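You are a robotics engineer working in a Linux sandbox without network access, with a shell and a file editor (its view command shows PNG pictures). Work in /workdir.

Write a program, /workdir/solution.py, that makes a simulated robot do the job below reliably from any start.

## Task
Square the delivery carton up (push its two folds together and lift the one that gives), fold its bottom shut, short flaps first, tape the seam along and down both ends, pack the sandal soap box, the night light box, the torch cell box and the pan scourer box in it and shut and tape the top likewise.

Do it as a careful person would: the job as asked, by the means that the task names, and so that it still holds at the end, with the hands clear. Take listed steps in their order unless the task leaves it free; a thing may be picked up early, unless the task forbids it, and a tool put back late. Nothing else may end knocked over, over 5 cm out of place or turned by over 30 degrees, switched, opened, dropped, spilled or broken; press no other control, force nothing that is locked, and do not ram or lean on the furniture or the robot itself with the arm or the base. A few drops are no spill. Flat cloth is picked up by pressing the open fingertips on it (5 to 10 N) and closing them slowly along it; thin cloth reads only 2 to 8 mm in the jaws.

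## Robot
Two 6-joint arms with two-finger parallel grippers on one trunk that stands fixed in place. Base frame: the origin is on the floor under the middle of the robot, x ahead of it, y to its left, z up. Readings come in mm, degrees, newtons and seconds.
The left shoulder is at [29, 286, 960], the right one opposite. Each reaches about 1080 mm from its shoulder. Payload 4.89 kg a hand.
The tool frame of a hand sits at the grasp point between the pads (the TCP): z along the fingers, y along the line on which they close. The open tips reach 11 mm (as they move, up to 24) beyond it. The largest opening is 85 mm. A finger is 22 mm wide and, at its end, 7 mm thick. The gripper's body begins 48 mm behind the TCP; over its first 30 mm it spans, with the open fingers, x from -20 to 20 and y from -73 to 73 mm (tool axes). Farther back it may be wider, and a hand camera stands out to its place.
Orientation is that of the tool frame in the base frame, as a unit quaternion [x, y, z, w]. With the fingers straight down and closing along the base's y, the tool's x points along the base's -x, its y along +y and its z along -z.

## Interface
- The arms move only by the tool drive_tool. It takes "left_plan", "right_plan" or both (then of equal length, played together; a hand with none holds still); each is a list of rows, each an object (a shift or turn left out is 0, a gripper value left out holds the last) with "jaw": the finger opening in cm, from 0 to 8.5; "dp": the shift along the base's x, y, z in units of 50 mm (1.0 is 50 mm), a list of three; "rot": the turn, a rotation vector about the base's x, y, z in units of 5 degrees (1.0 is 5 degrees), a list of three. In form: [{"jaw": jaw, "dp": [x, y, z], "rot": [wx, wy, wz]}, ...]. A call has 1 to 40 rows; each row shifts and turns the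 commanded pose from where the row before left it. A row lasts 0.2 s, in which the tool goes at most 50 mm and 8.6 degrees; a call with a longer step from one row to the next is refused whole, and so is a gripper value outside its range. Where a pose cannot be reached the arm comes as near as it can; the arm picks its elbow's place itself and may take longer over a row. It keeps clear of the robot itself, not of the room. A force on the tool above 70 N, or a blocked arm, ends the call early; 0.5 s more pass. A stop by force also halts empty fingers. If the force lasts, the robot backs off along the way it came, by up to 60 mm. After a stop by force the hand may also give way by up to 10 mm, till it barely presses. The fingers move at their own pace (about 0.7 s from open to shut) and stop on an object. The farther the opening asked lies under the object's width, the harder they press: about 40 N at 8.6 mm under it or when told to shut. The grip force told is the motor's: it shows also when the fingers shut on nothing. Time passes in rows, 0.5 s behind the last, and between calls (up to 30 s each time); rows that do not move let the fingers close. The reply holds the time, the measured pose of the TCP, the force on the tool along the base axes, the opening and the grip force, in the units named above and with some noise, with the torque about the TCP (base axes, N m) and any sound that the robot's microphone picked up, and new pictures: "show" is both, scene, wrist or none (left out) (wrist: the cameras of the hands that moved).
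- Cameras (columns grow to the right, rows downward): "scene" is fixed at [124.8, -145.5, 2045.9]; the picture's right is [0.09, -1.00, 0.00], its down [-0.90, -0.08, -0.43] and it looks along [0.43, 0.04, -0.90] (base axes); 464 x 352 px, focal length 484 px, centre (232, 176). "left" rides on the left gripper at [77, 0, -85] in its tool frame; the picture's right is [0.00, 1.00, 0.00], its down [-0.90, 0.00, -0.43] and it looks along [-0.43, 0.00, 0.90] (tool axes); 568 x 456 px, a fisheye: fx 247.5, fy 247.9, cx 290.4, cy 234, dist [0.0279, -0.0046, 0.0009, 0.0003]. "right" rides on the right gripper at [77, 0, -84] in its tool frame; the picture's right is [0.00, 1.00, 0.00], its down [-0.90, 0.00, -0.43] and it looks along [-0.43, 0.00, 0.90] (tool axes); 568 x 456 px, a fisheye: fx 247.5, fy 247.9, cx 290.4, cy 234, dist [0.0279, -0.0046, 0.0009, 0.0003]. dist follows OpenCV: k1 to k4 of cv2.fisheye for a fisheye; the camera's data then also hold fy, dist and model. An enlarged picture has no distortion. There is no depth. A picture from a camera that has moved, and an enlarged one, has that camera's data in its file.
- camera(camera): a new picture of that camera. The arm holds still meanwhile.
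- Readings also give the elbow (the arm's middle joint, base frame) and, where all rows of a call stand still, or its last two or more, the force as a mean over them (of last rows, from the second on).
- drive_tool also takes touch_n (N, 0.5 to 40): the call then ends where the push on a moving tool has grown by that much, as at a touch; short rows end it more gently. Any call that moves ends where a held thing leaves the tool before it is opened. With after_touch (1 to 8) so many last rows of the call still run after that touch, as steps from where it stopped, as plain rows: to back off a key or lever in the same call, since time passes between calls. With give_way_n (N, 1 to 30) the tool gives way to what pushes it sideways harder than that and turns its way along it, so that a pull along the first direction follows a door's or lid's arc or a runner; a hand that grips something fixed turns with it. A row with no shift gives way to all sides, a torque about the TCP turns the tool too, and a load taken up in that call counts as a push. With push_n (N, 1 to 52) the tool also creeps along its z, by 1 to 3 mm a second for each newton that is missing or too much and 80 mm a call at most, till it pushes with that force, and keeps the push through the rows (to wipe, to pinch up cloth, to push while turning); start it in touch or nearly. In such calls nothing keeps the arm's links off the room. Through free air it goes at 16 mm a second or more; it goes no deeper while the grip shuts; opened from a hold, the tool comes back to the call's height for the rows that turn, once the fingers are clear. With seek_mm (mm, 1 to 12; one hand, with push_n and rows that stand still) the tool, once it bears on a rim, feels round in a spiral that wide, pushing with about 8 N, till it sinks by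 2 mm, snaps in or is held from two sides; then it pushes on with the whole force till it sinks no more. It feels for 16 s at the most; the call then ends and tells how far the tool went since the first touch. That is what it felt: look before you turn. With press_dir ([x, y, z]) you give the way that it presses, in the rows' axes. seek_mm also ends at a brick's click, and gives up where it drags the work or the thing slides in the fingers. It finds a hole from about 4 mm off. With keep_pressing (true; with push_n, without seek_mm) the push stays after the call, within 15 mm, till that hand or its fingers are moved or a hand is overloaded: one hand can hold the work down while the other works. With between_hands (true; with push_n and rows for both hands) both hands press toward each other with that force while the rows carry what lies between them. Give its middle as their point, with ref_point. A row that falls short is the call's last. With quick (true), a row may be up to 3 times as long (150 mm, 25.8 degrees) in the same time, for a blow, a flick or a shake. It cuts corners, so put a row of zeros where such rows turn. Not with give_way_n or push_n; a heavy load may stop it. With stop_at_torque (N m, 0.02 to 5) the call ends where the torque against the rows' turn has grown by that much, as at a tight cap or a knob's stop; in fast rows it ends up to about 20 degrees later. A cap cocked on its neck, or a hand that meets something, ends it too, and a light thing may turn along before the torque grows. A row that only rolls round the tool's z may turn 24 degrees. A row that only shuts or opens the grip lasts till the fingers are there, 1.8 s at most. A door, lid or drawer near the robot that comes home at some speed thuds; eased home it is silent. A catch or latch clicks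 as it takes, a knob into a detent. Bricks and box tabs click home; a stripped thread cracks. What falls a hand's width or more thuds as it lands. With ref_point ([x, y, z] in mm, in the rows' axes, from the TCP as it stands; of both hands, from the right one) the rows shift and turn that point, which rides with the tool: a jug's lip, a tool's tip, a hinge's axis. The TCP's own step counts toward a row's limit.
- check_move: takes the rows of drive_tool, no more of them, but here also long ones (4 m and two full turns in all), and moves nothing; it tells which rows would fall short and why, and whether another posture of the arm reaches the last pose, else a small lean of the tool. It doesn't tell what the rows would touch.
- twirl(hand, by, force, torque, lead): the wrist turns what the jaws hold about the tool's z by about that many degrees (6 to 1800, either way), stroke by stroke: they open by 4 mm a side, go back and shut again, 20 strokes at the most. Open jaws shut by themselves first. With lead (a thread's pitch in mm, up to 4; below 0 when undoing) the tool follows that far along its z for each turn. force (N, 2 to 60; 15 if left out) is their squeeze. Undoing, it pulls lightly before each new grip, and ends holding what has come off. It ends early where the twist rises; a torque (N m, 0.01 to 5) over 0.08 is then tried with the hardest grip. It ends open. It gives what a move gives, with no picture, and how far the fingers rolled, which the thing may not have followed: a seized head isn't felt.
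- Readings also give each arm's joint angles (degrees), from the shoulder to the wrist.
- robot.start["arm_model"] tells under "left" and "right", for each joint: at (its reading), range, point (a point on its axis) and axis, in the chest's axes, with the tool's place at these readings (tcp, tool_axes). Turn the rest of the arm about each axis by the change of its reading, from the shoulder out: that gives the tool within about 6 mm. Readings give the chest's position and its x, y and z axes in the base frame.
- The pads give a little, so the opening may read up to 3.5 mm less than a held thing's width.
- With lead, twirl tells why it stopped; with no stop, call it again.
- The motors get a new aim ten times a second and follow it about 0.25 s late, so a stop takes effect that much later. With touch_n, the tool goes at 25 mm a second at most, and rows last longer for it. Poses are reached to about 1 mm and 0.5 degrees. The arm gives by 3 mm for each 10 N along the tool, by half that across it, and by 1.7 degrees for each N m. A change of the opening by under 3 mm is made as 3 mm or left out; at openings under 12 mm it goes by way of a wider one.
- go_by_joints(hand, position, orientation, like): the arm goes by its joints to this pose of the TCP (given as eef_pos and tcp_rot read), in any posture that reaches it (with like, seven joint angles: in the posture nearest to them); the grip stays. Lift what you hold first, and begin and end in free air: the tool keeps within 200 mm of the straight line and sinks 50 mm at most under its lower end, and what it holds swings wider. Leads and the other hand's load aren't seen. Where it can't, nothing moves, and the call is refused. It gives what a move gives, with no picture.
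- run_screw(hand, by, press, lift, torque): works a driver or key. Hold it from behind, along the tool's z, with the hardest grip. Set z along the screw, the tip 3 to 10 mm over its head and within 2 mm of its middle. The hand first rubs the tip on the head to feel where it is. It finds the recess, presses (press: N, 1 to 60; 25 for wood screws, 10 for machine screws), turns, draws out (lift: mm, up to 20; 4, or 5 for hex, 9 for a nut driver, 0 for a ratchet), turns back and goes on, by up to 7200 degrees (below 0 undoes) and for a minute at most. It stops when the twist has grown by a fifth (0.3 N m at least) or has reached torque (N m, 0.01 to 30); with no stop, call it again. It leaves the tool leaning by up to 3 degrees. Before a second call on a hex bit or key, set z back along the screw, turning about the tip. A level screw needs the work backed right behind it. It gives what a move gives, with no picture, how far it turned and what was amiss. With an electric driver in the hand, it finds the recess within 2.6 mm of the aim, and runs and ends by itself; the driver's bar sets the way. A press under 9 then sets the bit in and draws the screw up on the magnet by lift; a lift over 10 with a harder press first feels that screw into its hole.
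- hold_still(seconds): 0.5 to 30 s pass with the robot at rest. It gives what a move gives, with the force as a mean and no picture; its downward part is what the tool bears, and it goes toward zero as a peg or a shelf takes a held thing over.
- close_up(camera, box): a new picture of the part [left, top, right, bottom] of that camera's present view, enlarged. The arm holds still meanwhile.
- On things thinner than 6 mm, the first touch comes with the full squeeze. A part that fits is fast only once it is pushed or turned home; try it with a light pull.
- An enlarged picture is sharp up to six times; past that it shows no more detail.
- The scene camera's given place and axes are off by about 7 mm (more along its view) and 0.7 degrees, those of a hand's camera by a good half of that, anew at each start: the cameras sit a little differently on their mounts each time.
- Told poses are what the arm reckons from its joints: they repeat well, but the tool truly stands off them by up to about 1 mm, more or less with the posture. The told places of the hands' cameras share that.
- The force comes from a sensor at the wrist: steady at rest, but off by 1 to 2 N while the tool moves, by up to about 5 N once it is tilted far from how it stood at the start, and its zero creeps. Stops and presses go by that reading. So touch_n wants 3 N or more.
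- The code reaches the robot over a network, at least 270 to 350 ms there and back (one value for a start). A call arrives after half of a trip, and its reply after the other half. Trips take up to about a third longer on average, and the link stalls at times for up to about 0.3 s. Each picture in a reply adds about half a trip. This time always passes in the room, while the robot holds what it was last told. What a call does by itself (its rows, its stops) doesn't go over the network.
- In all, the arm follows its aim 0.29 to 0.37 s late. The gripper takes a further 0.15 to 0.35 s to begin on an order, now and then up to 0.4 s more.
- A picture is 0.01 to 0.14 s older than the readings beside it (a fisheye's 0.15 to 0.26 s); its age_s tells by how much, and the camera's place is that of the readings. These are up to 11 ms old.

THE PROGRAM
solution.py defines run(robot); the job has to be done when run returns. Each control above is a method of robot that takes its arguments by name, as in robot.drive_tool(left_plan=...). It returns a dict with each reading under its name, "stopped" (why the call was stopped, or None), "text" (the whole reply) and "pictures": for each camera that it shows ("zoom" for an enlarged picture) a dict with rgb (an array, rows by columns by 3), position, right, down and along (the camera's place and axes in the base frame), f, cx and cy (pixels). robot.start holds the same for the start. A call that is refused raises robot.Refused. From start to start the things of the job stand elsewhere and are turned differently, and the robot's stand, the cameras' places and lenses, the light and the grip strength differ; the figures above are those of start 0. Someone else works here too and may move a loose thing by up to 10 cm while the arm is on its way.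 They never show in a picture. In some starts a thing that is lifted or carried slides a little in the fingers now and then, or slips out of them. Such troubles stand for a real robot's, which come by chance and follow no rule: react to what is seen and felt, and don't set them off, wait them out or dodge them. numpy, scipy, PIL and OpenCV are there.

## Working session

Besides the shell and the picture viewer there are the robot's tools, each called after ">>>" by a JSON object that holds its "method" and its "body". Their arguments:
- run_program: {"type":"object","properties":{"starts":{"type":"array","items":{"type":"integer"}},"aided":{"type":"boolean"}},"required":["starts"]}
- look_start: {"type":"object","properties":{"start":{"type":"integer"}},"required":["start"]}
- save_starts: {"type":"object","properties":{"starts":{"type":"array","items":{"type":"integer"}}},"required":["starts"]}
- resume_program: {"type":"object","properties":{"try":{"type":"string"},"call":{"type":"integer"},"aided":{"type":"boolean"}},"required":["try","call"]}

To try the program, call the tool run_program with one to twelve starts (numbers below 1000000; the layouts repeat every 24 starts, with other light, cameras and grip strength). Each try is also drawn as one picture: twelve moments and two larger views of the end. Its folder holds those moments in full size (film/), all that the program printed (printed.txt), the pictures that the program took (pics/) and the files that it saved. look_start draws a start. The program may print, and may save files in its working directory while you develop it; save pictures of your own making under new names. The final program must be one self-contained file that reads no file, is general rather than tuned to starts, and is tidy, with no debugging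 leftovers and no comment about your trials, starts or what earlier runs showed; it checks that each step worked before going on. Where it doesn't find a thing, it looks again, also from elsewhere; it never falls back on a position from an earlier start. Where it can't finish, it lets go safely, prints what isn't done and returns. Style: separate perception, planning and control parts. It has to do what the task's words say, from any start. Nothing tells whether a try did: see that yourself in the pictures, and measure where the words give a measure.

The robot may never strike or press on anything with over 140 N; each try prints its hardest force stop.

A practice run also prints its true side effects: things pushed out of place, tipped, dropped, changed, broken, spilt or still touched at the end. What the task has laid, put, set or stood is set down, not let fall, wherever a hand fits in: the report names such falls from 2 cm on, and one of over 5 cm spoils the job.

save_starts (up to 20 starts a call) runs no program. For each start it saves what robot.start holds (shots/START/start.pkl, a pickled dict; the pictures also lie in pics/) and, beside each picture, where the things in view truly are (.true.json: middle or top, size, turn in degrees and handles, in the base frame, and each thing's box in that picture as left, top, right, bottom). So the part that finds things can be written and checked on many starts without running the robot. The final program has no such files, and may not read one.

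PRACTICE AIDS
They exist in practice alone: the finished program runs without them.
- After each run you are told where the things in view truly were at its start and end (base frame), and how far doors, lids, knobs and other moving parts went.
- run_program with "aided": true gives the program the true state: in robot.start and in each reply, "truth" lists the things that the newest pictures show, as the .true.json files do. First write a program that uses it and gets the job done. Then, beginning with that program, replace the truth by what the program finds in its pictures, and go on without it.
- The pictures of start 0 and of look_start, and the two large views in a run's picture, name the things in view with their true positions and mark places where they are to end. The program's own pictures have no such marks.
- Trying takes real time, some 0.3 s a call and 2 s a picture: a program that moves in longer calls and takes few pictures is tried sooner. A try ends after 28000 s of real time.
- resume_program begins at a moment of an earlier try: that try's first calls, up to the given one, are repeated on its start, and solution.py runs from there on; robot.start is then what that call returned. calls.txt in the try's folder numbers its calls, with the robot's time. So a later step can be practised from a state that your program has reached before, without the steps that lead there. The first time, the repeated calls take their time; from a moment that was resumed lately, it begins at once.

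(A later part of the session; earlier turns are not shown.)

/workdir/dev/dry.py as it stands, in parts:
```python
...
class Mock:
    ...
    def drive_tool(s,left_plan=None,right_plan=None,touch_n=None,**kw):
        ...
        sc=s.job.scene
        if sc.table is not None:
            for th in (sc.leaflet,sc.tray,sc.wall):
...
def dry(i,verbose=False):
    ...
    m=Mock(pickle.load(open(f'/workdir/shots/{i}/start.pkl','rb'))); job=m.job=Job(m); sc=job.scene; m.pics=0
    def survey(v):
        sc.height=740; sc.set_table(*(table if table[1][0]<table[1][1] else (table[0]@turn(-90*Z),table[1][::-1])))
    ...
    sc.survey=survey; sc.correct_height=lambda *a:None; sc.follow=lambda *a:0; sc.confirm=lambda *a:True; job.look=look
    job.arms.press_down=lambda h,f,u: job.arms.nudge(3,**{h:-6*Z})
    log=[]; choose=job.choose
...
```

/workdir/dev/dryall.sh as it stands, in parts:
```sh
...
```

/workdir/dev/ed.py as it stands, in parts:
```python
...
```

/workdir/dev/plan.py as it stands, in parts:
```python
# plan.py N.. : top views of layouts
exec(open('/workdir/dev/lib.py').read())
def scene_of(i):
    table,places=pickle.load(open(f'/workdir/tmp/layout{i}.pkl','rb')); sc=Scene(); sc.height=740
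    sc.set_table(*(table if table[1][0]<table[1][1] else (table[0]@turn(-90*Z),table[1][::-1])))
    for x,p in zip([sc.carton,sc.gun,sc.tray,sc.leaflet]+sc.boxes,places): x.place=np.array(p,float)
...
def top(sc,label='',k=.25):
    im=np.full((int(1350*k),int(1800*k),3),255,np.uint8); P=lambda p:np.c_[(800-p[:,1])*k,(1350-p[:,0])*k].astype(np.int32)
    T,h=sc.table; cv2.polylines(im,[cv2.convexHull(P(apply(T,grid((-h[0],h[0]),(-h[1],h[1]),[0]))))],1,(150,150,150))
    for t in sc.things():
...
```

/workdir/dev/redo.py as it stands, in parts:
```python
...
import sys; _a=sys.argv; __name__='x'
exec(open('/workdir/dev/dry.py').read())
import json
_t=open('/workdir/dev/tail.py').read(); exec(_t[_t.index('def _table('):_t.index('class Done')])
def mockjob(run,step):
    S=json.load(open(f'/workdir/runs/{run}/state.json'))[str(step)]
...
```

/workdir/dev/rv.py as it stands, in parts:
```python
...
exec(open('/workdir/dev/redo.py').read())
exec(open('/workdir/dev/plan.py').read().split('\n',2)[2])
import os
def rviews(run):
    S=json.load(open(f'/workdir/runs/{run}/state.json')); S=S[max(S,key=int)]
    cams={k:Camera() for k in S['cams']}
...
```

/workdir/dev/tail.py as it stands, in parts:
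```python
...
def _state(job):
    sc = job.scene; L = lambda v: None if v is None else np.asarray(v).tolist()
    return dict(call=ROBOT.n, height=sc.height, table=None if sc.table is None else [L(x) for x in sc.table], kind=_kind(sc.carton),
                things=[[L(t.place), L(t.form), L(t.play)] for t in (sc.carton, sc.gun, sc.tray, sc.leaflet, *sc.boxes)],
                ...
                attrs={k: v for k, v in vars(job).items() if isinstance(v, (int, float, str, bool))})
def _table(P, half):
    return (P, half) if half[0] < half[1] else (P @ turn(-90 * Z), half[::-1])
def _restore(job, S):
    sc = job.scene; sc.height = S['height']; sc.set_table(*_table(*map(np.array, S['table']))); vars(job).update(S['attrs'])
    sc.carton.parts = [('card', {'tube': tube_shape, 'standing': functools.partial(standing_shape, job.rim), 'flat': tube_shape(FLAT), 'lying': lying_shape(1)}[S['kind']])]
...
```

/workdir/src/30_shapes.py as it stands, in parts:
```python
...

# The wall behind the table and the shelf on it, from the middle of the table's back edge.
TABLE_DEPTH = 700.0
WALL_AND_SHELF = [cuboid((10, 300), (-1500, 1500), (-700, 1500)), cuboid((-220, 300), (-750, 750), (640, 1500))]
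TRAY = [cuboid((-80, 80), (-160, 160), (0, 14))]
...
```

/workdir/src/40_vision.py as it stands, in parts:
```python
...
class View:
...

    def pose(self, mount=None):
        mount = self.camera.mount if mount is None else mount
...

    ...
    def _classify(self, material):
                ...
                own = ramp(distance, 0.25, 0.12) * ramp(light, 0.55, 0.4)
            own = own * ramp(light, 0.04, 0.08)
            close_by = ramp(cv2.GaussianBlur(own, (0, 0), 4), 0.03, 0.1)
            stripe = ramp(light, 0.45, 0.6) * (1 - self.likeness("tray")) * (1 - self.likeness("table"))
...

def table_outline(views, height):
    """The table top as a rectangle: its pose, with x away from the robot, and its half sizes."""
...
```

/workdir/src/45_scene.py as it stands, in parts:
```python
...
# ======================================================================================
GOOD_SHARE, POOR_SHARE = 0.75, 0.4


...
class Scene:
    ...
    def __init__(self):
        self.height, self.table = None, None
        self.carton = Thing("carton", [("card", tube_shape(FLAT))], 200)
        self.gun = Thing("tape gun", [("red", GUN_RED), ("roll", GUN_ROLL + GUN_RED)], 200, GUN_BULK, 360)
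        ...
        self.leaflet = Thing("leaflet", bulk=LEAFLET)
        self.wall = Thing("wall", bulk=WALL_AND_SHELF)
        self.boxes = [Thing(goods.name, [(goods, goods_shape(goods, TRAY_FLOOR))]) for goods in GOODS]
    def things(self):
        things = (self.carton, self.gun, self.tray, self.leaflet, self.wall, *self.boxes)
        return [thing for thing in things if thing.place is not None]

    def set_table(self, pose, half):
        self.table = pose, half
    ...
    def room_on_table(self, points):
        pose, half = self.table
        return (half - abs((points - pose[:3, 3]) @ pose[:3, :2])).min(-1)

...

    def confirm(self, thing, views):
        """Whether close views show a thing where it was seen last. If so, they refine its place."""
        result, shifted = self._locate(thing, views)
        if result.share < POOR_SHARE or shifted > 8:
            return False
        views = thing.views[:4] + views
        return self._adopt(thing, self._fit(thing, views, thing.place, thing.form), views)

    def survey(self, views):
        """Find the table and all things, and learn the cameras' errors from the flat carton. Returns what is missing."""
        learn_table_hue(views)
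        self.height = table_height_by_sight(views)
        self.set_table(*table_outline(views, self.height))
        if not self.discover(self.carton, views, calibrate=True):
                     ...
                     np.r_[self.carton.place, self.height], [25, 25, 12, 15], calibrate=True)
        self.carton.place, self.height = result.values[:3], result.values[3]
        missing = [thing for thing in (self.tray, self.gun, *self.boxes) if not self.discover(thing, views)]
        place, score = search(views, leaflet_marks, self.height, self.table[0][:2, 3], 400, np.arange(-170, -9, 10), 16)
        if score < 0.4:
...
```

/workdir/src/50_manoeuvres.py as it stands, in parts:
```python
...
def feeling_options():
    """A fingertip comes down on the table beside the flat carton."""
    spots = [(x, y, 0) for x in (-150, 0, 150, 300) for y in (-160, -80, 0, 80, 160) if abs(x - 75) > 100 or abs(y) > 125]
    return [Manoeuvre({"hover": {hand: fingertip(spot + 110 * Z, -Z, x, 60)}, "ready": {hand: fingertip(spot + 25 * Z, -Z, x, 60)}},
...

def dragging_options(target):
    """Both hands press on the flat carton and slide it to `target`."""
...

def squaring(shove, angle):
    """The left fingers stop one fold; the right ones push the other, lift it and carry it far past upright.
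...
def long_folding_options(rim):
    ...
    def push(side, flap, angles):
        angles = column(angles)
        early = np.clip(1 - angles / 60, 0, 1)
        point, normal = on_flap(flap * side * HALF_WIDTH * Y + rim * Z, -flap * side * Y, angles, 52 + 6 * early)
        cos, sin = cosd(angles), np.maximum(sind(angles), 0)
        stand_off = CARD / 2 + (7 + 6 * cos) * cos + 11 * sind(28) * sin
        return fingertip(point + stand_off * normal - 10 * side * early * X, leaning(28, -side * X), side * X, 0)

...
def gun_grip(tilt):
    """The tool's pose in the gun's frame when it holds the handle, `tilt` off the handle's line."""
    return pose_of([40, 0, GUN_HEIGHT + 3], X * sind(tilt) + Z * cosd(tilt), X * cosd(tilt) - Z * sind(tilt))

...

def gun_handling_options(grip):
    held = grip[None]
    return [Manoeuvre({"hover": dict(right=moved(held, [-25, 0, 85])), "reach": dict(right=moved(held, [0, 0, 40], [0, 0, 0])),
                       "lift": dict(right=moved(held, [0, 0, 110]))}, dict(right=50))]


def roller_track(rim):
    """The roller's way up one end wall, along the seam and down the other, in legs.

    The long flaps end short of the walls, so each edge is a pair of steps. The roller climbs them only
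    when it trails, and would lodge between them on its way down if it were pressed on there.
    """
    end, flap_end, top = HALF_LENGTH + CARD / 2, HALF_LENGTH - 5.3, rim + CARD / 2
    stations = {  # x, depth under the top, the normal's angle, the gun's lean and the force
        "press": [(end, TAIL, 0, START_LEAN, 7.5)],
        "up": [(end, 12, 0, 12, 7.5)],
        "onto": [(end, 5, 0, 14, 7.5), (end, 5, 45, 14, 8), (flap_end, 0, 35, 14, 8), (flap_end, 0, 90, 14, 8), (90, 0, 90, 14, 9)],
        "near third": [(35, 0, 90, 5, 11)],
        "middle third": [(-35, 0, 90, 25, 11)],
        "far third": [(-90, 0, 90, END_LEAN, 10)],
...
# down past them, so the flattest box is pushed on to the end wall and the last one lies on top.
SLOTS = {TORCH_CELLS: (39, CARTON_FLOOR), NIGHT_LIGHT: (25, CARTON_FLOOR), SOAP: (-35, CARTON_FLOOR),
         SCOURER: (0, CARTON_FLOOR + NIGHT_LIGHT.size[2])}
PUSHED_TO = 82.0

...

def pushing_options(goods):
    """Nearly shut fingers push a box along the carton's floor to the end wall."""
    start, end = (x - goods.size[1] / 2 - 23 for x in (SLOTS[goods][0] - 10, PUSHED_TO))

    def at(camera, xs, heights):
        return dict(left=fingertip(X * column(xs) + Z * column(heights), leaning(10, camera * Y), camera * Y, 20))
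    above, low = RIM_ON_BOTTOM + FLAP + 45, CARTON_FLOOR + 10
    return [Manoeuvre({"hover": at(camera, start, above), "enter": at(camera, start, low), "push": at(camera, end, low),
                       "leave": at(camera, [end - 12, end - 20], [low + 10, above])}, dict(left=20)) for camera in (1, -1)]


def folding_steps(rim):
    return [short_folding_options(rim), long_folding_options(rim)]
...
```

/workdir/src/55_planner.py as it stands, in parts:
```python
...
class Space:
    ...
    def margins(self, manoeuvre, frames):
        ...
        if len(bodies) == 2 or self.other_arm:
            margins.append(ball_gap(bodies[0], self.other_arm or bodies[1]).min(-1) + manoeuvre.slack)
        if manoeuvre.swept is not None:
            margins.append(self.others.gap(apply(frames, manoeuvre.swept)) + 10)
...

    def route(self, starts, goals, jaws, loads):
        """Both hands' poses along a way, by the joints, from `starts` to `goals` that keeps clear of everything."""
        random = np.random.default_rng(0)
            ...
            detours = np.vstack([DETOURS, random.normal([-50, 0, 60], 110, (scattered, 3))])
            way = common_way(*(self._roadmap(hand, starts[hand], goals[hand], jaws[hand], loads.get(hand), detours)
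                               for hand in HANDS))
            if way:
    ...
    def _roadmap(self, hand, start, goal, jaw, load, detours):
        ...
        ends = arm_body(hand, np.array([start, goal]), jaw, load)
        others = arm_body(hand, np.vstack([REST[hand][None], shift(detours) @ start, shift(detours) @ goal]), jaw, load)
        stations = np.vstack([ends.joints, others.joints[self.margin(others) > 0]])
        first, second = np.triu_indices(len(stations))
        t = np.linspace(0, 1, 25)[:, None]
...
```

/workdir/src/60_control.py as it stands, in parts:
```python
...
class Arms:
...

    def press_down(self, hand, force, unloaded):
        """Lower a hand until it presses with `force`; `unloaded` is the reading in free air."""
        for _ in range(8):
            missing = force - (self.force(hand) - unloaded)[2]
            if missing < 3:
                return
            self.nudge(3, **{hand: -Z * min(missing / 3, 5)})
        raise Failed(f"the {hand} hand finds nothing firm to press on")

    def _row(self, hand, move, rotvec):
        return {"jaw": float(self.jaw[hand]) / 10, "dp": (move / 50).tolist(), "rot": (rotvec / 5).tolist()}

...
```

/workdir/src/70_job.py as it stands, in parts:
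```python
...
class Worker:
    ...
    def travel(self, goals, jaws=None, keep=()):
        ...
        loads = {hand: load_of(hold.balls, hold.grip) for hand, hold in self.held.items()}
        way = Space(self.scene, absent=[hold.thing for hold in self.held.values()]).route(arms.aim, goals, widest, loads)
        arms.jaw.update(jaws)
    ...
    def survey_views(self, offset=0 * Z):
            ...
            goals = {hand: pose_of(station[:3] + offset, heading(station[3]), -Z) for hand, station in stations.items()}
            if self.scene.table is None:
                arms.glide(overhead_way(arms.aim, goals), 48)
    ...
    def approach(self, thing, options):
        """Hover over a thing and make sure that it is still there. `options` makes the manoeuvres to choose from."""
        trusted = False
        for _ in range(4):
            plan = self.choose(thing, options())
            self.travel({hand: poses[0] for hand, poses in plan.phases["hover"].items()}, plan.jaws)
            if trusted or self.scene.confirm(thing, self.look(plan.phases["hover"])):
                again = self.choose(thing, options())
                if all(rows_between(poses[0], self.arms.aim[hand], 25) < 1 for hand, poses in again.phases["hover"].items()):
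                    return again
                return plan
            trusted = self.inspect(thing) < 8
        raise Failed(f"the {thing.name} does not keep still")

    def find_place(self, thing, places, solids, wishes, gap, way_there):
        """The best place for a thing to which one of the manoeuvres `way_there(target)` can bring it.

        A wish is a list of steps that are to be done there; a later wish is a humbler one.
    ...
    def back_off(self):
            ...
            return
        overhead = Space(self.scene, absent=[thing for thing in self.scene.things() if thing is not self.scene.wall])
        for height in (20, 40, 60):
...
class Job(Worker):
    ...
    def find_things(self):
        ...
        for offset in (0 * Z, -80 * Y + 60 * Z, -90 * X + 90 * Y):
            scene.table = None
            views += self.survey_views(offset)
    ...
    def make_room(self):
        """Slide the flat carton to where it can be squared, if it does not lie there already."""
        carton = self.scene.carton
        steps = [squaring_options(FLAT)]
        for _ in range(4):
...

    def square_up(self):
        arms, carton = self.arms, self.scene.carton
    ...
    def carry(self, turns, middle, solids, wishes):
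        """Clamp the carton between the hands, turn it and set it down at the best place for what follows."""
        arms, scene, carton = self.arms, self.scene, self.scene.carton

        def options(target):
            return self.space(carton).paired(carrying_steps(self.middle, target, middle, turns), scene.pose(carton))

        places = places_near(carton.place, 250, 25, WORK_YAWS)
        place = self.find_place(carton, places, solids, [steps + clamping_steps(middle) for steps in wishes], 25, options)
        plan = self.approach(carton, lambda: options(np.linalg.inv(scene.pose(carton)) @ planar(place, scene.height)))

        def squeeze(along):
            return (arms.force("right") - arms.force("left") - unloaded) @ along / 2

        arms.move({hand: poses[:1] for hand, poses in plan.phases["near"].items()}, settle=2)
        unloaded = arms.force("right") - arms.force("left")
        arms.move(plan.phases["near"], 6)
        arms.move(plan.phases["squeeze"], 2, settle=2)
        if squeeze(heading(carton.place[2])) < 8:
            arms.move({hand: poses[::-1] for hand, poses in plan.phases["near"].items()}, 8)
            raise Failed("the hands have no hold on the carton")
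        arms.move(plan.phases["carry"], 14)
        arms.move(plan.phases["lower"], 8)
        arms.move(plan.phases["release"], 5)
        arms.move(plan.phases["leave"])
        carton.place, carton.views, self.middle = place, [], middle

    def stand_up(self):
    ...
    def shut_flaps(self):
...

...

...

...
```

View /workdir/tmp/m.png

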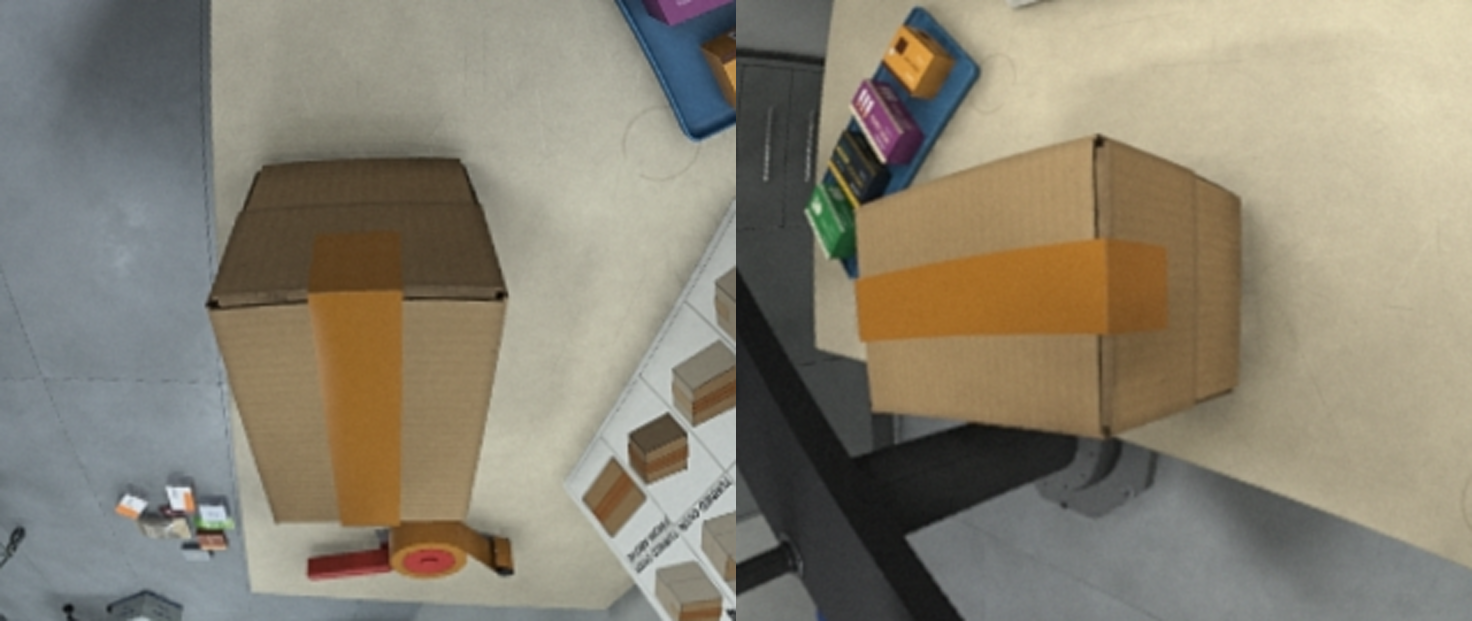

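```bash
cd /workdir && grep -h "make_room:168[78]" runs/038_start{27,45}/log.txt | cut -c1-140; for r in 24 27 36 44 45; do grep -A5 "shut_flaps:1816" runs/038_start$r/log.txt | grep locate | head -2| sed 's/spread.*//; s/ \+/ /g'; done; for r in 27 44; do grep -A5 "carry:17[56][0-9] r5" runs/038_start$r/log.txt | grep locate | grep -o "moved [0-9.]*" | tr '\n' ' '; echo; done; grep "^ *116\b" runs/038_start24/calls.txt | cut -c1-200; grep -h "shut_flaps:1805" runs/038_start{24,27,36,44}/log.txt | sed -E 's/[LR]\[[^]]*\]//g' | cut -c1-140;  grep -h "pack:1964" runs/038_start{24,27,36,44}/log.txt | cut -c1-100
```

```text
  33 t82 make_room:1687 r6 L[352.  -57.6 769.3] F[-0.4  0.   6.3] w61/2 R[ 406.9 -274.3  770.9] F[-1.1  1.2  9.4] w61/2 
  34 t85 make_room:1688 r9 L[377.  -62.2 768.9] F[-2.1 -0.2  4.8] w61/0 R[ 458.5 -270.5  770.6] F[-5.4  1.3  9.4] w61/3 
  49 t127 make_room:1687 r6 L[ 710.6 -151.   768.7] F[0.1 0.3 5. ] w60/0 R[ 557.3 -348.9  770.3] F[-0.9 -1.   7.9] w61/1 
  50 t132 make_room:1688 r17 L[ 634.2 -164.6  768.8] F[-0.4  0.6  4.2] w61/1 R[ 633.8 -415.1  770.2] F[-1.9  1.4  6.9] w60/2 
 locate carton [ 693.9 -224.2 -77. 90. 90. 54.2 52.4] share 0.82 moved 16.5 
 locate carton [ 627.4 -153. -50.4 90. 90. 53.8 54.5] share 0.89 moved 1.7 
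 locate carton [ 408.9 -117.1 -71. 90. 90. 54.1 52.8] share 0.82 moved 18.5 
 locate carton [ 367.3 -143.8 -70.4 90. 90. 54.8 53.1] share 0.95 moved 1.2 
 locate carton [ 751.8 -164.5 -97.5 90. 90. 52.7 49.4] share 0.84 moved 14.2 
 locate carton [709.3 -98. -39.5 90. 90. 54.7 54.5] share 0.83 moved 2.1 
 locate carton [ 482.3 -412.4 -53.8 90. 90. 52.9 52.8] share 0.77 moved 12.7 
 locate carton [ 464.9 -187. -40.9 90. 90. 52.7 53.5] share 0.95 moved 1.8 
 locate carton [ 636.5 -219.5 -43.6 90. 90. 58.1 52.9] share 0.79 moved 12.2 
moved 1.9 moved 2.6 moved 1.9 moved 1.1 moved 1.6 moved 1.4 moved 1.3 
moved 2.7 moved 1.7 moved 2.1 moved 1.8 moved 0.7 
116 394.5 s drive_tool
  51 t198 shut_flaps:1805 r11  F[ 0.4 -2.1  3.3] w0/12  F[-0.1  2.6  3.6] w0/12 
  269 t837 shut_flaps:1805 r11  F[ 2.5 -0.6  3.4] w0/12  F[-5.6  8.6 11.8] w0/12 
  90 t283 shut_flaps:1805 r11  F[-0.2 -1.8  3.8] w0/26  F[0.5 3.1 1.9] w0/26 
  322 t954 shut_flaps:1805 r11  F[ 0.6 -0.9  3.9] w0/26  F[-6.1  9.  11.2] w0/26 
  51 t187 shut_flaps:1805 r11  F[ 0.  -2.7  3.8] w0/27  F[-0.7  1.4  3.4] w0/27 
  285 t923 shut_flaps:1805 r11  F[ 2.  -0.9  3.2] w0/27  F[-8.   5.7 13.6] w0/27 
  63 t221 shut_flaps:1805 r11  F[ 1.2 -2.2  2.7] w0/20  F[-1.6  2.9  2.8] w0/20 
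  280 t882 shut_flaps:1805 r11  F[ 1.6 -1.2  2.4] w0/20  F[-6.5  6.8  9.8] w0/20 
  205 t662 pack:1964 r17 L[ 654.2 -179.4  783.1] F[-0.9 -0.7  0.8] w52/21 
  226 t724 pack:1964 r17 L[ 646.6 -168.4  796.3] F[ 0.2 -0.3  0.8] w41/10 stopped in row 17 (left ha
  242 t768 pack:1964 r17 L[ 608.6 -122.1  795.5] F[-0.1 -0.1  0. ] w52/22 stopped in row 17 (left ha
  258 t809 pack:1964 r17 L[ 629.7 -149.2  829. ] F[-0.5 -0.4  0.3] w49/10 
  247 t755 pack:1964 r17 L[ 383.  -178.5  782.8] F[ 0.5  1.3 -1. ] w52/21 stopped in row 17 (left ha
  268 t816 pack:1964 r17 L[ 379.4 -165.1  792.5] F[0.2 0.6 1.1] w41/18 stopped in row 17 (left hand)
  295 t881 pack:1964 r17 L[ 358.5 -109.   795. ] F[0.2 1.4 1.4] w52/21 stopped in row 16 (left hand)
  311 t924 pack:1964 r17 L[ 364.  -144.2  827.6] F[-1.   1.4  1. ] w49/16 
  221 t744 pack:1964 r17 L[ 740.7 -119.2  782.6] F[-0.2  1.   0.3] w52/29 
  242 t807 pack:1964 r17 L[ 729.8 -109.   793.7] F[-0.4 -0.1  1.3] w41/23 stopped in row 17 (left ha
  258 t851 pack:1964 r17 L[683.5 -71.  795.9] F[-1.   0.7  0.5] w54/35 stopped in row 16 (left hand)
  274 t892 pack:1964 r17 L[710.3 -92.9 828.9] F[ 0.3 -0.1  0.1] w49/20 
  216 t709 pack:1964 r17 L[ 495.4 -209.3  783. ] F[-0.5  0.7 -1.5] w52/18 
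  237 t770 pack:1964 r17 L[ 485.9 -200.6  793. ] F[-0.2  0.3  0.7] w42/14 stopped in row 17 (left ha
  253 t811 pack:1964 r17 L[ 440.5 -162.4  795.8] F[-1.   0.9  0.9] w52/17 stopped in row 16 (left ha
  269 t853 pack:1964 r17 L[ 466.1 -185.7  828.3] F[-0.4  0.2 -0.1] w49/14 
```

```bash
cd /workdir && cat > tmp/e.py <<'EOF'
exec(open('/workdir/dev/ed.py').read())
# soap stripe
sub('40','''            own = own * ramp(light, 0.04, 0.08)
''','''            if material is SOAP:
                own = np.maximum(own, ramp(red - yellow, 0.06, 0.16) * ramp(warm, 0, 0.12) * ramp(red, 0.7, 0.55))
            own = own * ramp(light, 0.04, 0.08)
''')
# feeling
sub('50','for x in (-150, 0, 150, 300) for y in (-160, -80, 0, 80, 160)','for x in (-170, 0, 150, 320) for y in (-185, -80, 0, 80, 185)')
# long flaps
sub('50','''stand_off * normal - 10 * side * early * X, leaning(28, -side * X), side * X, 0)''','''stand_off * normal - side * past_middle * X, leaning(28, -side * X), side * X, 0)''')
sub('50','''        early = np.clip(1 - angles / 60, 0, 1)
        point, normal = on_flap(flap * side * HALF_WIDTH * Y + rim * Z, -flap * side * Y, angles, 52 + 6 * early)
''','''        radius = np.interp(angles, [0, 60], [58, 52])
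        past_middle = np.interp(angles, [55, 85], [10, 0])  # the leaning fingers meet the flap above their tips
        point, normal = on_flap(flap * side * HALF_WIDTH * Y + rim * Z, -flap * side * Y, angles, radius)
''')
# gun
sub('50','pose_of([40, 0, GUN_HEIGHT + 3]','pose_of([44, 0, GUN_HEIGHT + 3]')
between('50','def gun_handling_options(grip):','def roller_track','''def gun_handling_options(grip):
    held = grip[None]
    return [Manoeuvre({"hover": dict(right=moved(held, [-25, 0, 85])), "reach": dict(right=moved(held, [0, 0, 40], [0, 0, 0])),
                       "lift": dict(right=moved(held, [0, 0, 110]))}, dict(right=50))]


def gun_sliding_options(target):
    """The gun is slid over the table to `target`. Near the robot it can be taken only from steeply above."""
    frames = np.array([blend(np.eye(4), target, t) for t in np.linspace(0, 1, 9)])
    options = []
    for tilt in (TAPING_TILT, STEEP_TILT):
        taking, = gun_handling_options(gun_grip(tilt))
        phases = {"hover": taking.phases["hover"], "reach": taking.phases["reach"], "slide": dict(right=frames @ gun_grip(tilt)),
                  "leave": dict(right=target @ taking.phases["hover"]["right"])}
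        options.append(taking._replace(phases=phases, swept=apply(frames, np.vstack(GUN_BULK)).reshape(-1, 3)))
    return options


''')
# boxes
sub('50','''NIGHT_LIGHT: (25, CARTON_FLOOR), SOAP: (-35, CARTON_FLOOR),
         SCOURER: (0,''','''NIGHT_LIGHT: (29, CARTON_FLOOR), SOAP: (-35, CARTON_FLOOR),
         SCOURER: (2,''')
sub('50','PUSHED_TO = 82.0','PUSHED_TO = 84.0')
between('50','def pushing_options(goods):','def folding_steps','''def pushing_options(goods):
    """Both fingers, side by side, push a box squarely along the carton's floor to the end wall."""
    start, end = (x - goods.size[1] / 2 - 11 for x in (SLOTS[goods][0] - 6, PUSHED_TO))

    def at(lean, xs, heights):
        return dict(left=fingertip(X * column(xs) + Z * column(heights), leaning(lean, -X), -X, 40))
    above, low = RIM_ON_BOTTOM + FLAP + 45, CARTON_FLOOR + 10
    return [Manoeuvre({"hover": at(lean, start, above), "enter": at(lean, start, low), "push": at(0, end, low),
                       "leave": at(0, [end - 12, end - 20], [low + 10, above])}, dict(left=40)) for lean in (4, 0)]


''')
# router
sub('55','''    def route(self, starts, goals, jaws, loads):
        """Both hands' poses along a way, by the joints, from `starts` to `goals` that keeps clear of everything."""''','''    def route(self, starts, goals, jaws, loads, still):
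        """Both hands' poses along a way, by the joints, from `starts` to `goals` that keeps clear of everything.

        The hands named in `still` make no detours.
        """''')
sub('55','''loads.get(hand), detours)
                               for hand in HANDS))''','''loads.get(hand),
                                             None if hand in still else detours) for hand in HANDS))''')
sub('55','''        others = arm_body(hand, np.vstack([REST[hand][None], shift(detours) @ start, shift(detours) @ goal]), jaw, load)
        stations = np.vstack([ends.joints, others.joints[self.margin(others) > 0]])
''','''        stations = ends.joints
        if detours is not None:
            others = arm_body(hand, np.vstack([REST[hand][None], shift(detours) @ start, shift(detours) @ goal]), jaw, load)
            stations = np.vstack([stations, others.joints[self.margin(others) > 0]])
''')
sub('70','route(arms.aim, goals, widest, loads)','route(arms.aim, goals, widest, loads, keep)')
# confirm
between('45','    def confirm(','    def survey(','''    def confirm(self, thing, views):
        """How far close views show a thing off where it was seen last, or None if they leave that in doubt."""
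        result, shifted = self._locate(thing, views)
        if shifted > UNMOVED:
            in_full_view = thing in self.boxes and result.share >= GOOD_SHARE
            return shifted if in_full_view and self._adopt(thing, result, views) else None
        if result.share < POOR_SHARE:
            return None
        views = thing.views[:4] + views
        return shifted if self._adopt(thing, self._fit(thing, views, thing.place, thing.form), views) else None

''')
sub('45','GOOD_SHARE, POOR_SHARE = 0.75, 0.4\n','GOOD_SHARE, POOR_SHARE = 0.75, 0.4  # of a thing\'s outline that is met in the pictures\nUNMOVED = 8.0  # a thing that seems to have moved less has not moved\n')
between('70','''        trusted = False
        for _ in range(4):''','    def find_place','''        trusted = False
        for _ in range(5):
            plan = self.choose(thing, options())
            self.travel({hand: poses[0] for hand, poses in plan.phases["hover"].items()}, plan.jaws)
            shifted = 0 if trusted else self.scene.confirm(thing, self.look(plan.phases["hover"]))
            if shifted is None:
                trusted = self.inspect(thing) < UNMOVED
            elif shifted <= UNMOVED:
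                again = self.choose(thing, options())
                if all(rows_between(poses[0], self.arms.aim[hand], 25) < 1 for hand, poses in again.phases["hover"].items()):
                    return again
                return plan
        raise Failed(f"the {thing.name} does not keep still")

''')
sub('70','''            self.inspect(box)
            plan = self.approach(box''','''            plan = self.approach(box''')
sub('70','arms.wait(12 * self.bend)','arms.wait(min(12 * self.bend, 30))')
sub('70','short_folding_options(self.rim, 153 + 3 * self.bend)','short_folding_options(self.rim, min(153 + 3 * self.bend, 160))')
between('70','    def pick_gun(self, tilt):','    def check_gun','''    def grip_gun(self, options):
        arms, gun = self.arms, self.scene.gun
        plan = self.approach(gun, options)
        if arms.move(plan.phases["reach"], 12, touch=12):
            raise Failed("the fingers met something by the tape gun")
        arms.set_jaws(right=0)
        if not 15 < arms.width("right") < 26:
            arms.set_jaws(right=50)
            raise Failed("the fingers missed the tape gun's handle")
        self.take("right", gun, np.linalg.inv(self.scene.pose(gun)) @ arms.aim["right"], GUN_BALLS)
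        self.reserved["rest"] = gun.place
        return plan

    def pick_gun(self):
        plan = self.grip_gun(lambda: gun_handling_options(gun_grip(TAPING_TILT)))
        self.arms.move(plan.phases["lift"], 15, settle=2)
        self.check_gun()

''')
between('70','    def gun_tilt_at','    # ---- taping','''    def slide_gun(self, place):
        """Returns where the gun lay."""
        scene, gun = self.scene, self.scene.gun
        plan = self.grip_gun(lambda: gun_sliding_options(np.linalg.inv(scene.pose(gun)) @ planar(place, scene.height)))
        if self.arms.move(plan.phases["slide"], 5, touch=15):
            raise Failed("the tape gun does not slide")
        gun.place, gun.views = np.array(place), []
        self.release("right", 50)
        self.arms.move(plan.phases["leave"], 20)
        return self.reserved.pop("rest")

    def park_gun(self, gap):
        """Move the gun to where the arm can take it for taping and it lies `gap` clear of everything."""
        gun = self.scene.gun
        places = places_near(gun.place, 240, 20, gun.place[2] + np.arange(-45, 46, 15))
        wishes = [[gun_handling_options(gun_grip(TAPING_TILT))]]
        former = self.slide_gun(self.find_place(gun, places, GUN_BULK, wishes, gap, gun_sliding_options))
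        if self.gun_home is None:
            self.gun_home = former

    def ready_gun(self):
        gun = self.scene.gun
        if self.space(gun).best(gun_handling_options(gun_grip(TAPING_TILT)), self.scene.pose(gun))[1] < 3:
            self.park_gun(35)

    def return_gun(self):
        if self.gun_home is not None:
            self.slide_gun(self.gun_home)
            self.gun_home = None

''')
sub('70','self.pick_gun(TAPING_TILT)','self.pick_gun()')
EOF
python3 tmp/e.py && cat > tmp/a.py <<'EOF'
exec(open('/workdir/dev/rv.py').read())
rng=np.random.default_rng(0)
for g in GOODS:
  out=[]
  for run in ('038_start24','038_start27','038_start36','038_start44','038_start45'):
    V=rviews(run); c,l=logcalls(run,'locate '+g.name)[1]; t=nums(l.split('TRUE')[1])[[0,1,3]]
    sc=Scene(); sc.height=740; b=sc.boxes[GOODS.index(g)]; b.place=t+rng.normal(0,3,3); r,_=sc._locate(b,[V[c[0]]]); out.append(f'{r.values-t} {r.share:.2f}')
  print(g.name[:5],*out)
# table outlines from real runs
for i,run in ((13,'038_start37'),(20,'038_start44'),(0,'038_start24'),(3,'038_start27'),(12,'038_start36'),(21,'038_start45')):
    S=json.load(open(f'/workdir/runs/{run}/state.json'))['1']; T=[np.array(x) for x in S['table']]; old=pickle.load(open(f'tmp/layout{i}.pkl','rb'))
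    print(i,place_of(T[0]),T[1],place_of(old[0][0]),old[0][1])
    pickle.dump((T,[t[0] for t in S['things']]),open(f'tmp/layout{i}.pkl','wb'))
EOF
OMP_NUM_THREADS=1 python3 tmp/a.py; dev/dryall.sh 13 16 3 21 | cut -c1-330
```

```text
torch [ 1.6 -1.7 -1.6] 0.83 [ 0.6  2.1 -0.2] 0.75 [ 0.9 -1.2 -0.6] 0.91 [ 1.  -2.5 -1.1] 0.97 [ 1.  -0.2 -0.4] 0.79
night [ 0.1 -0.1 -0.4] 0.83 [ 1.3  1.2 -0.8] 0.71 [-0.3 -0.4  0.1] 0.98 [ 0.9 -0.7 -0.2] 1.00 [-0.  -0.5 -0.2] 0.69
sanda [ 0.4  1.1 -0.2] 0.86 [ 1.2  1.  -1. ] 0.89 [-0.4  1.2 -0.4] 0.91 [1.4 0.8 0.3] 1.00 [ 1.2 -1.5 -1.2] 0.89
pan s [0.9 0.2 0.3] 1.00 [ 1.   0.2 -0.4] 0.92 [ 0.4  0.8 -0.2] 0.92 [ 2.1 -0.   0. ] 1.00 [-2.3  0.1 -0.1] 1.00
13 [ 555.9 -335.7   -4.6] [361.2 606.9] [ 684.7 -635.2   85.2] [294.3 497.3]
20 [ 605.4 -320.1   -8.5] [349.9 597.5] [ 734.6 -340.2   81.4] [606.2 482.2]
0 [ 870.7 -165.7   32.4] [352.5 598.6] [ 864.4 -161.2   32.6] [353.2 597.8]
3 [ 553.1 -170.4   -0.5] [337.1 588.5] [ 550. -168.   90.] [592. 344.]
12 [ 954.9 -218.5    5. ] [353.5 600.5] [ 934.2 -229.8    6.3] [335.3 603.8]
21 [ 775.5 -338.4  -31.5] [351.9 598.4] [ 779.2 -350.2   58.2] [610.6 363.3]
3 ok t945 calls250 pics94 cpu91 GUN[40,-80,30] make[431,-92,-100] stan~[406,-121,-80] stan[406,-121,-80] tape~[431,-121,-30] lay ~[406,-96,-60] lay [381,-146,-70] set [406,-146,-30] {'leaflet': (4, 'set the c')}
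13 ok t930 calls246 pics96 cpu102 make[328,-231,-80] stan~[379,-259,-40] stan[354,-259,-40] tape~[454,-234,-40] lay ~[404,-259,-60] lay [329,-309,-80] set [354,-309,-80] tape~[479,-259,-50] {'links': (-12, 'fold the ')} stand the:squeeze=4 pack the :lift=5
16 FAILED make room round the carton the flat carton does not slide [] []
21 ok t858 calls223 pics82 cpu29 GUN[0,-40,15] make[627,-216,-100] stan[576,-270,-50] lay [601,-220,-70] set [626,-170,-50] {}
```

```bash
cd /workdir && cat > tmp/e.py <<'EOF'
exec(open('/workdir/dev/ed.py').read())
between('40','def table_outline(views, height):',None,'''def table_place(views, height):
    """The place, with x away from the robot, at which the table's top covers the most of its colour."""
    like, known = plan_views(views, "table", height)
    chart = (((like - 0.4) * known).sum(0) / (known.sum(0) + 0.5)).astype(np.float32)
    steps = np.arange(-1000, 1000, CELL)
    cells, found = np.stack(np.meshgrid(steps, steps, 0, indexing="ij"), -1)[:, :, 0], []
    for yaw in range(-60, 61):
        points = apply(planar([*MAP.mean((0, 1))[:2], yaw], 0), cells)
        turned = lookup(chart, (points - MAP[0, 0])[..., 1::-1] / CELL)
        covered = cv2.blur(turned, tuple(int(half / CELL) * 2 + 1 for half in TABLE_HALF[::-1]), borderType=cv2.BORDER_CONSTANT)
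        found.append((covered.max(), *points[np.unravel_index(covered.argmax(), covered.shape)][:2], yaw))
    score, *place = max(found)
    if score < 0:
        raise Failed("the table is not in sight")
    return np.array(place)


''')
sub('30','''# The wall behind the table and the shelf on it, from the middle of the table's back edge.
TABLE_DEPTH = 700.0
WALL_AND_SHELF = [cuboid((10, 300), (-1500, 1500), (-700, 1500)), cuboid((-220, 300), (-750, 750), (640, 1500))]''','''# The table, and in its frame the wall behind it with the shelf.
TABLE_HALF = np.array([350.0, 600.0])
WALL_AND_SHELF = [cuboid((360, 650), (-1500, 1500), (-700, 1500)), cuboid((130, 650), (-750, 750), (640, 1500))]''')
between('45','    def set_table(','    def pose(','')
sub('45','''        pose, half = self.table
        return (half - abs(''','''        pose = self.pose(self.table)
        return (TABLE_HALF - abs(''')
sub('45','''        self.height, self.table = None, None
''','''        self.height = None
''')
sub('45','self.wall = Thing("wall", bulk=WALL_AND_SHELF)','self.table = Thing("table", bulk=WALL_AND_SHELF)')
sub('45','self.leaflet, self.wall,','self.leaflet, self.table,')
sub('45','self.set_table(*table_outline(views, self.height))','self.table.place = table_place(views, self.height)')
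sub('45','''        self.carton.place, self.height = result.values[:3], result.values[3]
''','''        self.carton.place, self.height = result.values[:3], result.values[3]
        self.table.place = table_place(views, self.height)
''')
sub('45','self.table[0][:2, 3]','self.table.place[:2]')
sub('70','self.scene.table is None','self.scene.table.place is None',2)
sub('70','scene.table = None','scene.table.place = None')
sub('70','self.scene.wall','self.scene.table')
sub('55','''            margins.append(ball_gap(bodies[0], self.other_arm or bodies[1]).min(-1) + manoeuvre.slack)
''','''            a, b = bodies[0], self.other_arm or bodies[1]
            margins.append(ball_gap(a, b).min(-1) + manoeuvre.slack)
            if manoeuvre.slack:
                margins += [ball_gap(a, b, ARM).min(-1), ball_gap(b, a, ARM).min(-1)]
''')
T='/workdir/dev/tail.py'
sub(T,"table=None if sc.table is None else [L(x) for x in sc.table]","table=L(sc.table.place)")
between(T,'def _table(','def _restore','''def _table(t):
    if len(t) == 3: return np.array(t)
    P, half = map(np.array, t)
    if half[0] > half[1]: P, half = P @ turn(-90 * Z), half[::-1]
    return place_of(P @ shift((min(half[0], 700 - half[0]) - 350) * X))
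''')
sub(T,"sc.set_table(*_table(*map(np.array, S['table'])))","sc.table.place = _table(S['table'])")
for f in('dry','plan'):
    sub(f'/workdir/dev/{f}.py',"sc.set_table(*(table if table[1][0]<table[1][1] else (table[0]@turn(-90*Z),table[1][::-1])))","sc.table.place=_table(table)")
sub('/workdir/dev/dry.py','sc.table is not None','sc.table.place is not None'); sub('/workdir/dev/dry.py','sc.wall','sc.table')
sub('/workdir/dev/plan.py','T,h=sc.table;','T,h=sc.pose(sc.table),TABLE_HALF;')
open('/workdir/dev/lib.py','a').write("_t=open('/workdir/dev/tail.py').read(); exec(_t[_t.index('def _table('):_t.index('class Done')])\n")
EOF
python3 tmp/e.py && cat > tmp/a.py <<'EOF'
exec(open('/workdir/dev/rv.py').read())
for run in ('038_start37','038_start44','038_start24','038_start27','038_start36','038_start45','030_start1','030_start7'):
    V=rviews(run); S=json.load(open(f'/workdir/runs/{run}/state.json'))['1']; t=time.time()
    print(run,table_place([V[c] for c in V.calls[:7]],740),_table(S['table']),round(time.time()-t,1))
sc=scene_of(16); sc.gun.place+=[30,-130,0]; c=sc.carton; sp=Space(sc,c)
places = places_near(c.place, 180, 20, np.arange(-130, -29, 10), FLAT_MIDDLE)
L=list(itertools.islice(sp.ranked_places(places,c.solids(),[squaring_options(FLAT)],10),600)); print(len(L))
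for p,m in L[:4]+L[60:62]:
    T=np.linalg.inv(sc.pose(c))@planar(p,740); O=dragging_options(T); ms=[sp.margins(o,sc.pose(c)[None])[0] for o in O]
    print(p,round(m),round(max(ms)),why(sp,O[np.argmax(ms)],sc.pose(c)))
EOF
OMP_NUM_THREADS=1 python3 tmp/a.py
```

```text
038_start37 [ 554.2 -324.8   -4. ] [ 544.7 -334.8   -4.6] 0.5
038_start44 [ 606.7 -320.6   -9. ] [ 605.3 -320.1   -8.5] 0.5
038_start24 [ 864.5 -165.9   32. ] [ 868.6 -167.    32.4] 0.5
038_start27 [ 554. -168.    0.] [ 540.2 -170.2   -0.5] 0.5
038_start36 [ 957.7 -227.9    5. ] [ 951.4 -218.8    5. ] 0.4
038_start45 [ 771.2 -342.3  -32. ] [ 773.9 -337.3  -31.5] 0.5
030_start1 [ 641.4 -284.7  -10. ] [ 640.4 -286.3  -10.3] 0.5
030_start7 [ 611.  -234.4   -3. ] [ 610.7 -239.5   -3.6] 0.5
76
[ 827.1 -209.8  -70. ] 20 -31 {'rroom': (-31, 'hover')}
[ 795.2 -235.4  -60. ] 20 -31 {'rroom': (-31, 'hover')}
[ 795.2 -255.4  -60. ] 20 -31 {'rroom': (-31, 'hover')}
[ 827.1 -229.8  -70. ] 20 -31 {'rroom': (-31, 'hover')}
[ 755.2 -275.4  -60. ] 3 -31 {'rroom': (-31, 'hover')}
[ 847.1 -269.8  -70. ] 3 -48 {'lroom': (-48, 'drag'), 'rroom': (-31, 'hover'), 'swept': (8, 'leave')}
```

```bash
cd /workdir && cat > tmp/e.py <<'EOF'
exec(open('/workdir/dev/ed.py').read())
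between('50','def dragging_options(target):','def squaring(','''def dragging_steps(target):
    """Each hand's options to press on the flat carton and slide it to `target`."""
    middle = shift(FLAT_MIDDLE * X)
    frames = np.array([blend(middle, target @ middle, t) for t in np.linspace(0, 1, 9)])
    swept = apply(frames, grid(np.linspace(-185, 185, 9), np.linspace(-126, 126, 5), [8])).reshape(-1, 3)

    def option(hand, y, lean, wrist_side, camera):
        def at(*heights):
            point = SIDES[hand] * 125 * X + y * Y + Z * (column(heights) + 11 * sind(lean))
            return fingertip(point, leaning(lean, -wrist_side), camera * wrist_side, 60)
        phases = {"hover": frames[0] @ at(120), "press": frames[0] @ at(22, 9), "drag": frames @ at(9), "leave": frames[-1] @ at(120)}
        return Manoeuvre({name: {hand: poses} for name, poses in phases.items()}, {hand: 60}, swept=swept)

    return [[option(hand, *stance) for stance in itertools.product((0, -60), (0, 20), (side * X, -Y), (1, -1))]
            for hand, side in SIDES.items()]


''')
between('70','''        carton = self.scene.carton
        steps = [squaring_options(FLAT)]''','    def square_up','''        arms, scene, carton = self.arms, self.scene, self.scene.carton
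        steps = [squaring_options(FLAT)]

        def options(target):
            return self.space(carton).paired(dragging_steps(target), scene.pose(carton))

        for _ in range(4):
            if self.space(carton).room_for(steps, scene.pose(carton)) > 2:
                return
            places = places_near(carton.place, 180, 20, np.arange(-130, -29, 10), FLAT_MIDDLE)
            try:
                place = self.find_place(carton, places, carton.solids(), [steps], 10, options)
            except NoPlace:
                self.park_gun(100)
                continue
            plan = self.approach(carton, lambda: options(np.linalg.inv(scene.pose(carton)) @ planar(place, scene.height)))
            unloaded = {hand: arms.force(hand) for hand in HANDS}
            arms.move({hand: poses[:1] for hand, poses in plan.phases["press"].items()})
            arms.move(plan.phases["press"], 3, settle=2)
            sunk = {hand: arms.press_down(hand, 7, unloaded[hand]) for hand in HANDS}
            arms.move({hand: shift(-sunk[hand] * Z) @ poses for hand, poses in plan.phases["drag"].items()}, 7)
            arms.move(plan.phases["leave"])
            carton.place = place
            self.inspect(carton)
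        raise Failed("the flat carton does not slide")

''')
between('60','    def press_down(','    def _row','''    def press_down(self, hand, force, unloaded):
        """Lower a hand until it presses with about `force`; `unloaded` is the reading in free air. Returns how far it went."""
        top = self.aim[hand][2, 3]
        for _ in range(8):
            missing = force - (self.force(hand) - unloaded)[2]
            if missing < 3:
                return top - self.aim[hand][2, 3]
            self.nudge(3, **{hand: -Z * min(missing / 3, 5)})
        raise Failed(f"the {hand} hand finds nothing firm to press on")

''')
sub('/workdir/dev/dry.py',"job.arms.press_down=lambda h,f,u: job.arms.nudge(3,**{h:-6*Z})","job.arms.press_down=lambda h,f,u: job.arms.nudge(3,**{h:-2*Z})+0")
EOF
python3 tmp/e.py && dev/dryall.sh 13 16 11 22 | cut -c1-330
```

```text
11 ok t971 calls252 pics96 cpu79 make[828,-105,-70] stan[730,-183,-90] tape~[705,-183,-40] lay ~[680,-183,-70] lay [680,-183,-80] set [705,-183,-80] open~[630,-133,-90] tape~[730,-183,-40] {} pack the :lift=3
13 ok t914 calls246 pics96 cpu100 make[328,-231,-80] stan~[379,-259,-40] stan[354,-259,-40] tape~[454,-234,-40] lay ~[404,-259,-60] lay [329,-309,-80] set [379,-309,-80] tape~[479,-259,-50] {} stand the:squeeze=4 pack the :lift=5
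16 FAILED stand the carton up there is no place to work on the carton ['make[745,-223,-50]', 'stan~[747,-200,-80]'] []
22 ok t967 calls259 pics100 cpu70 make[776,-159,-70] stan[716,-200,-80] tape~[716,-100,-40] lay ~[691,-100,-80] lay [691,-150,-80] set [716,-100,-90] pack~[716,-100,-60] pack~[691,-75,-80] tape~[741,-125,-40] {} pack the :push=2
```

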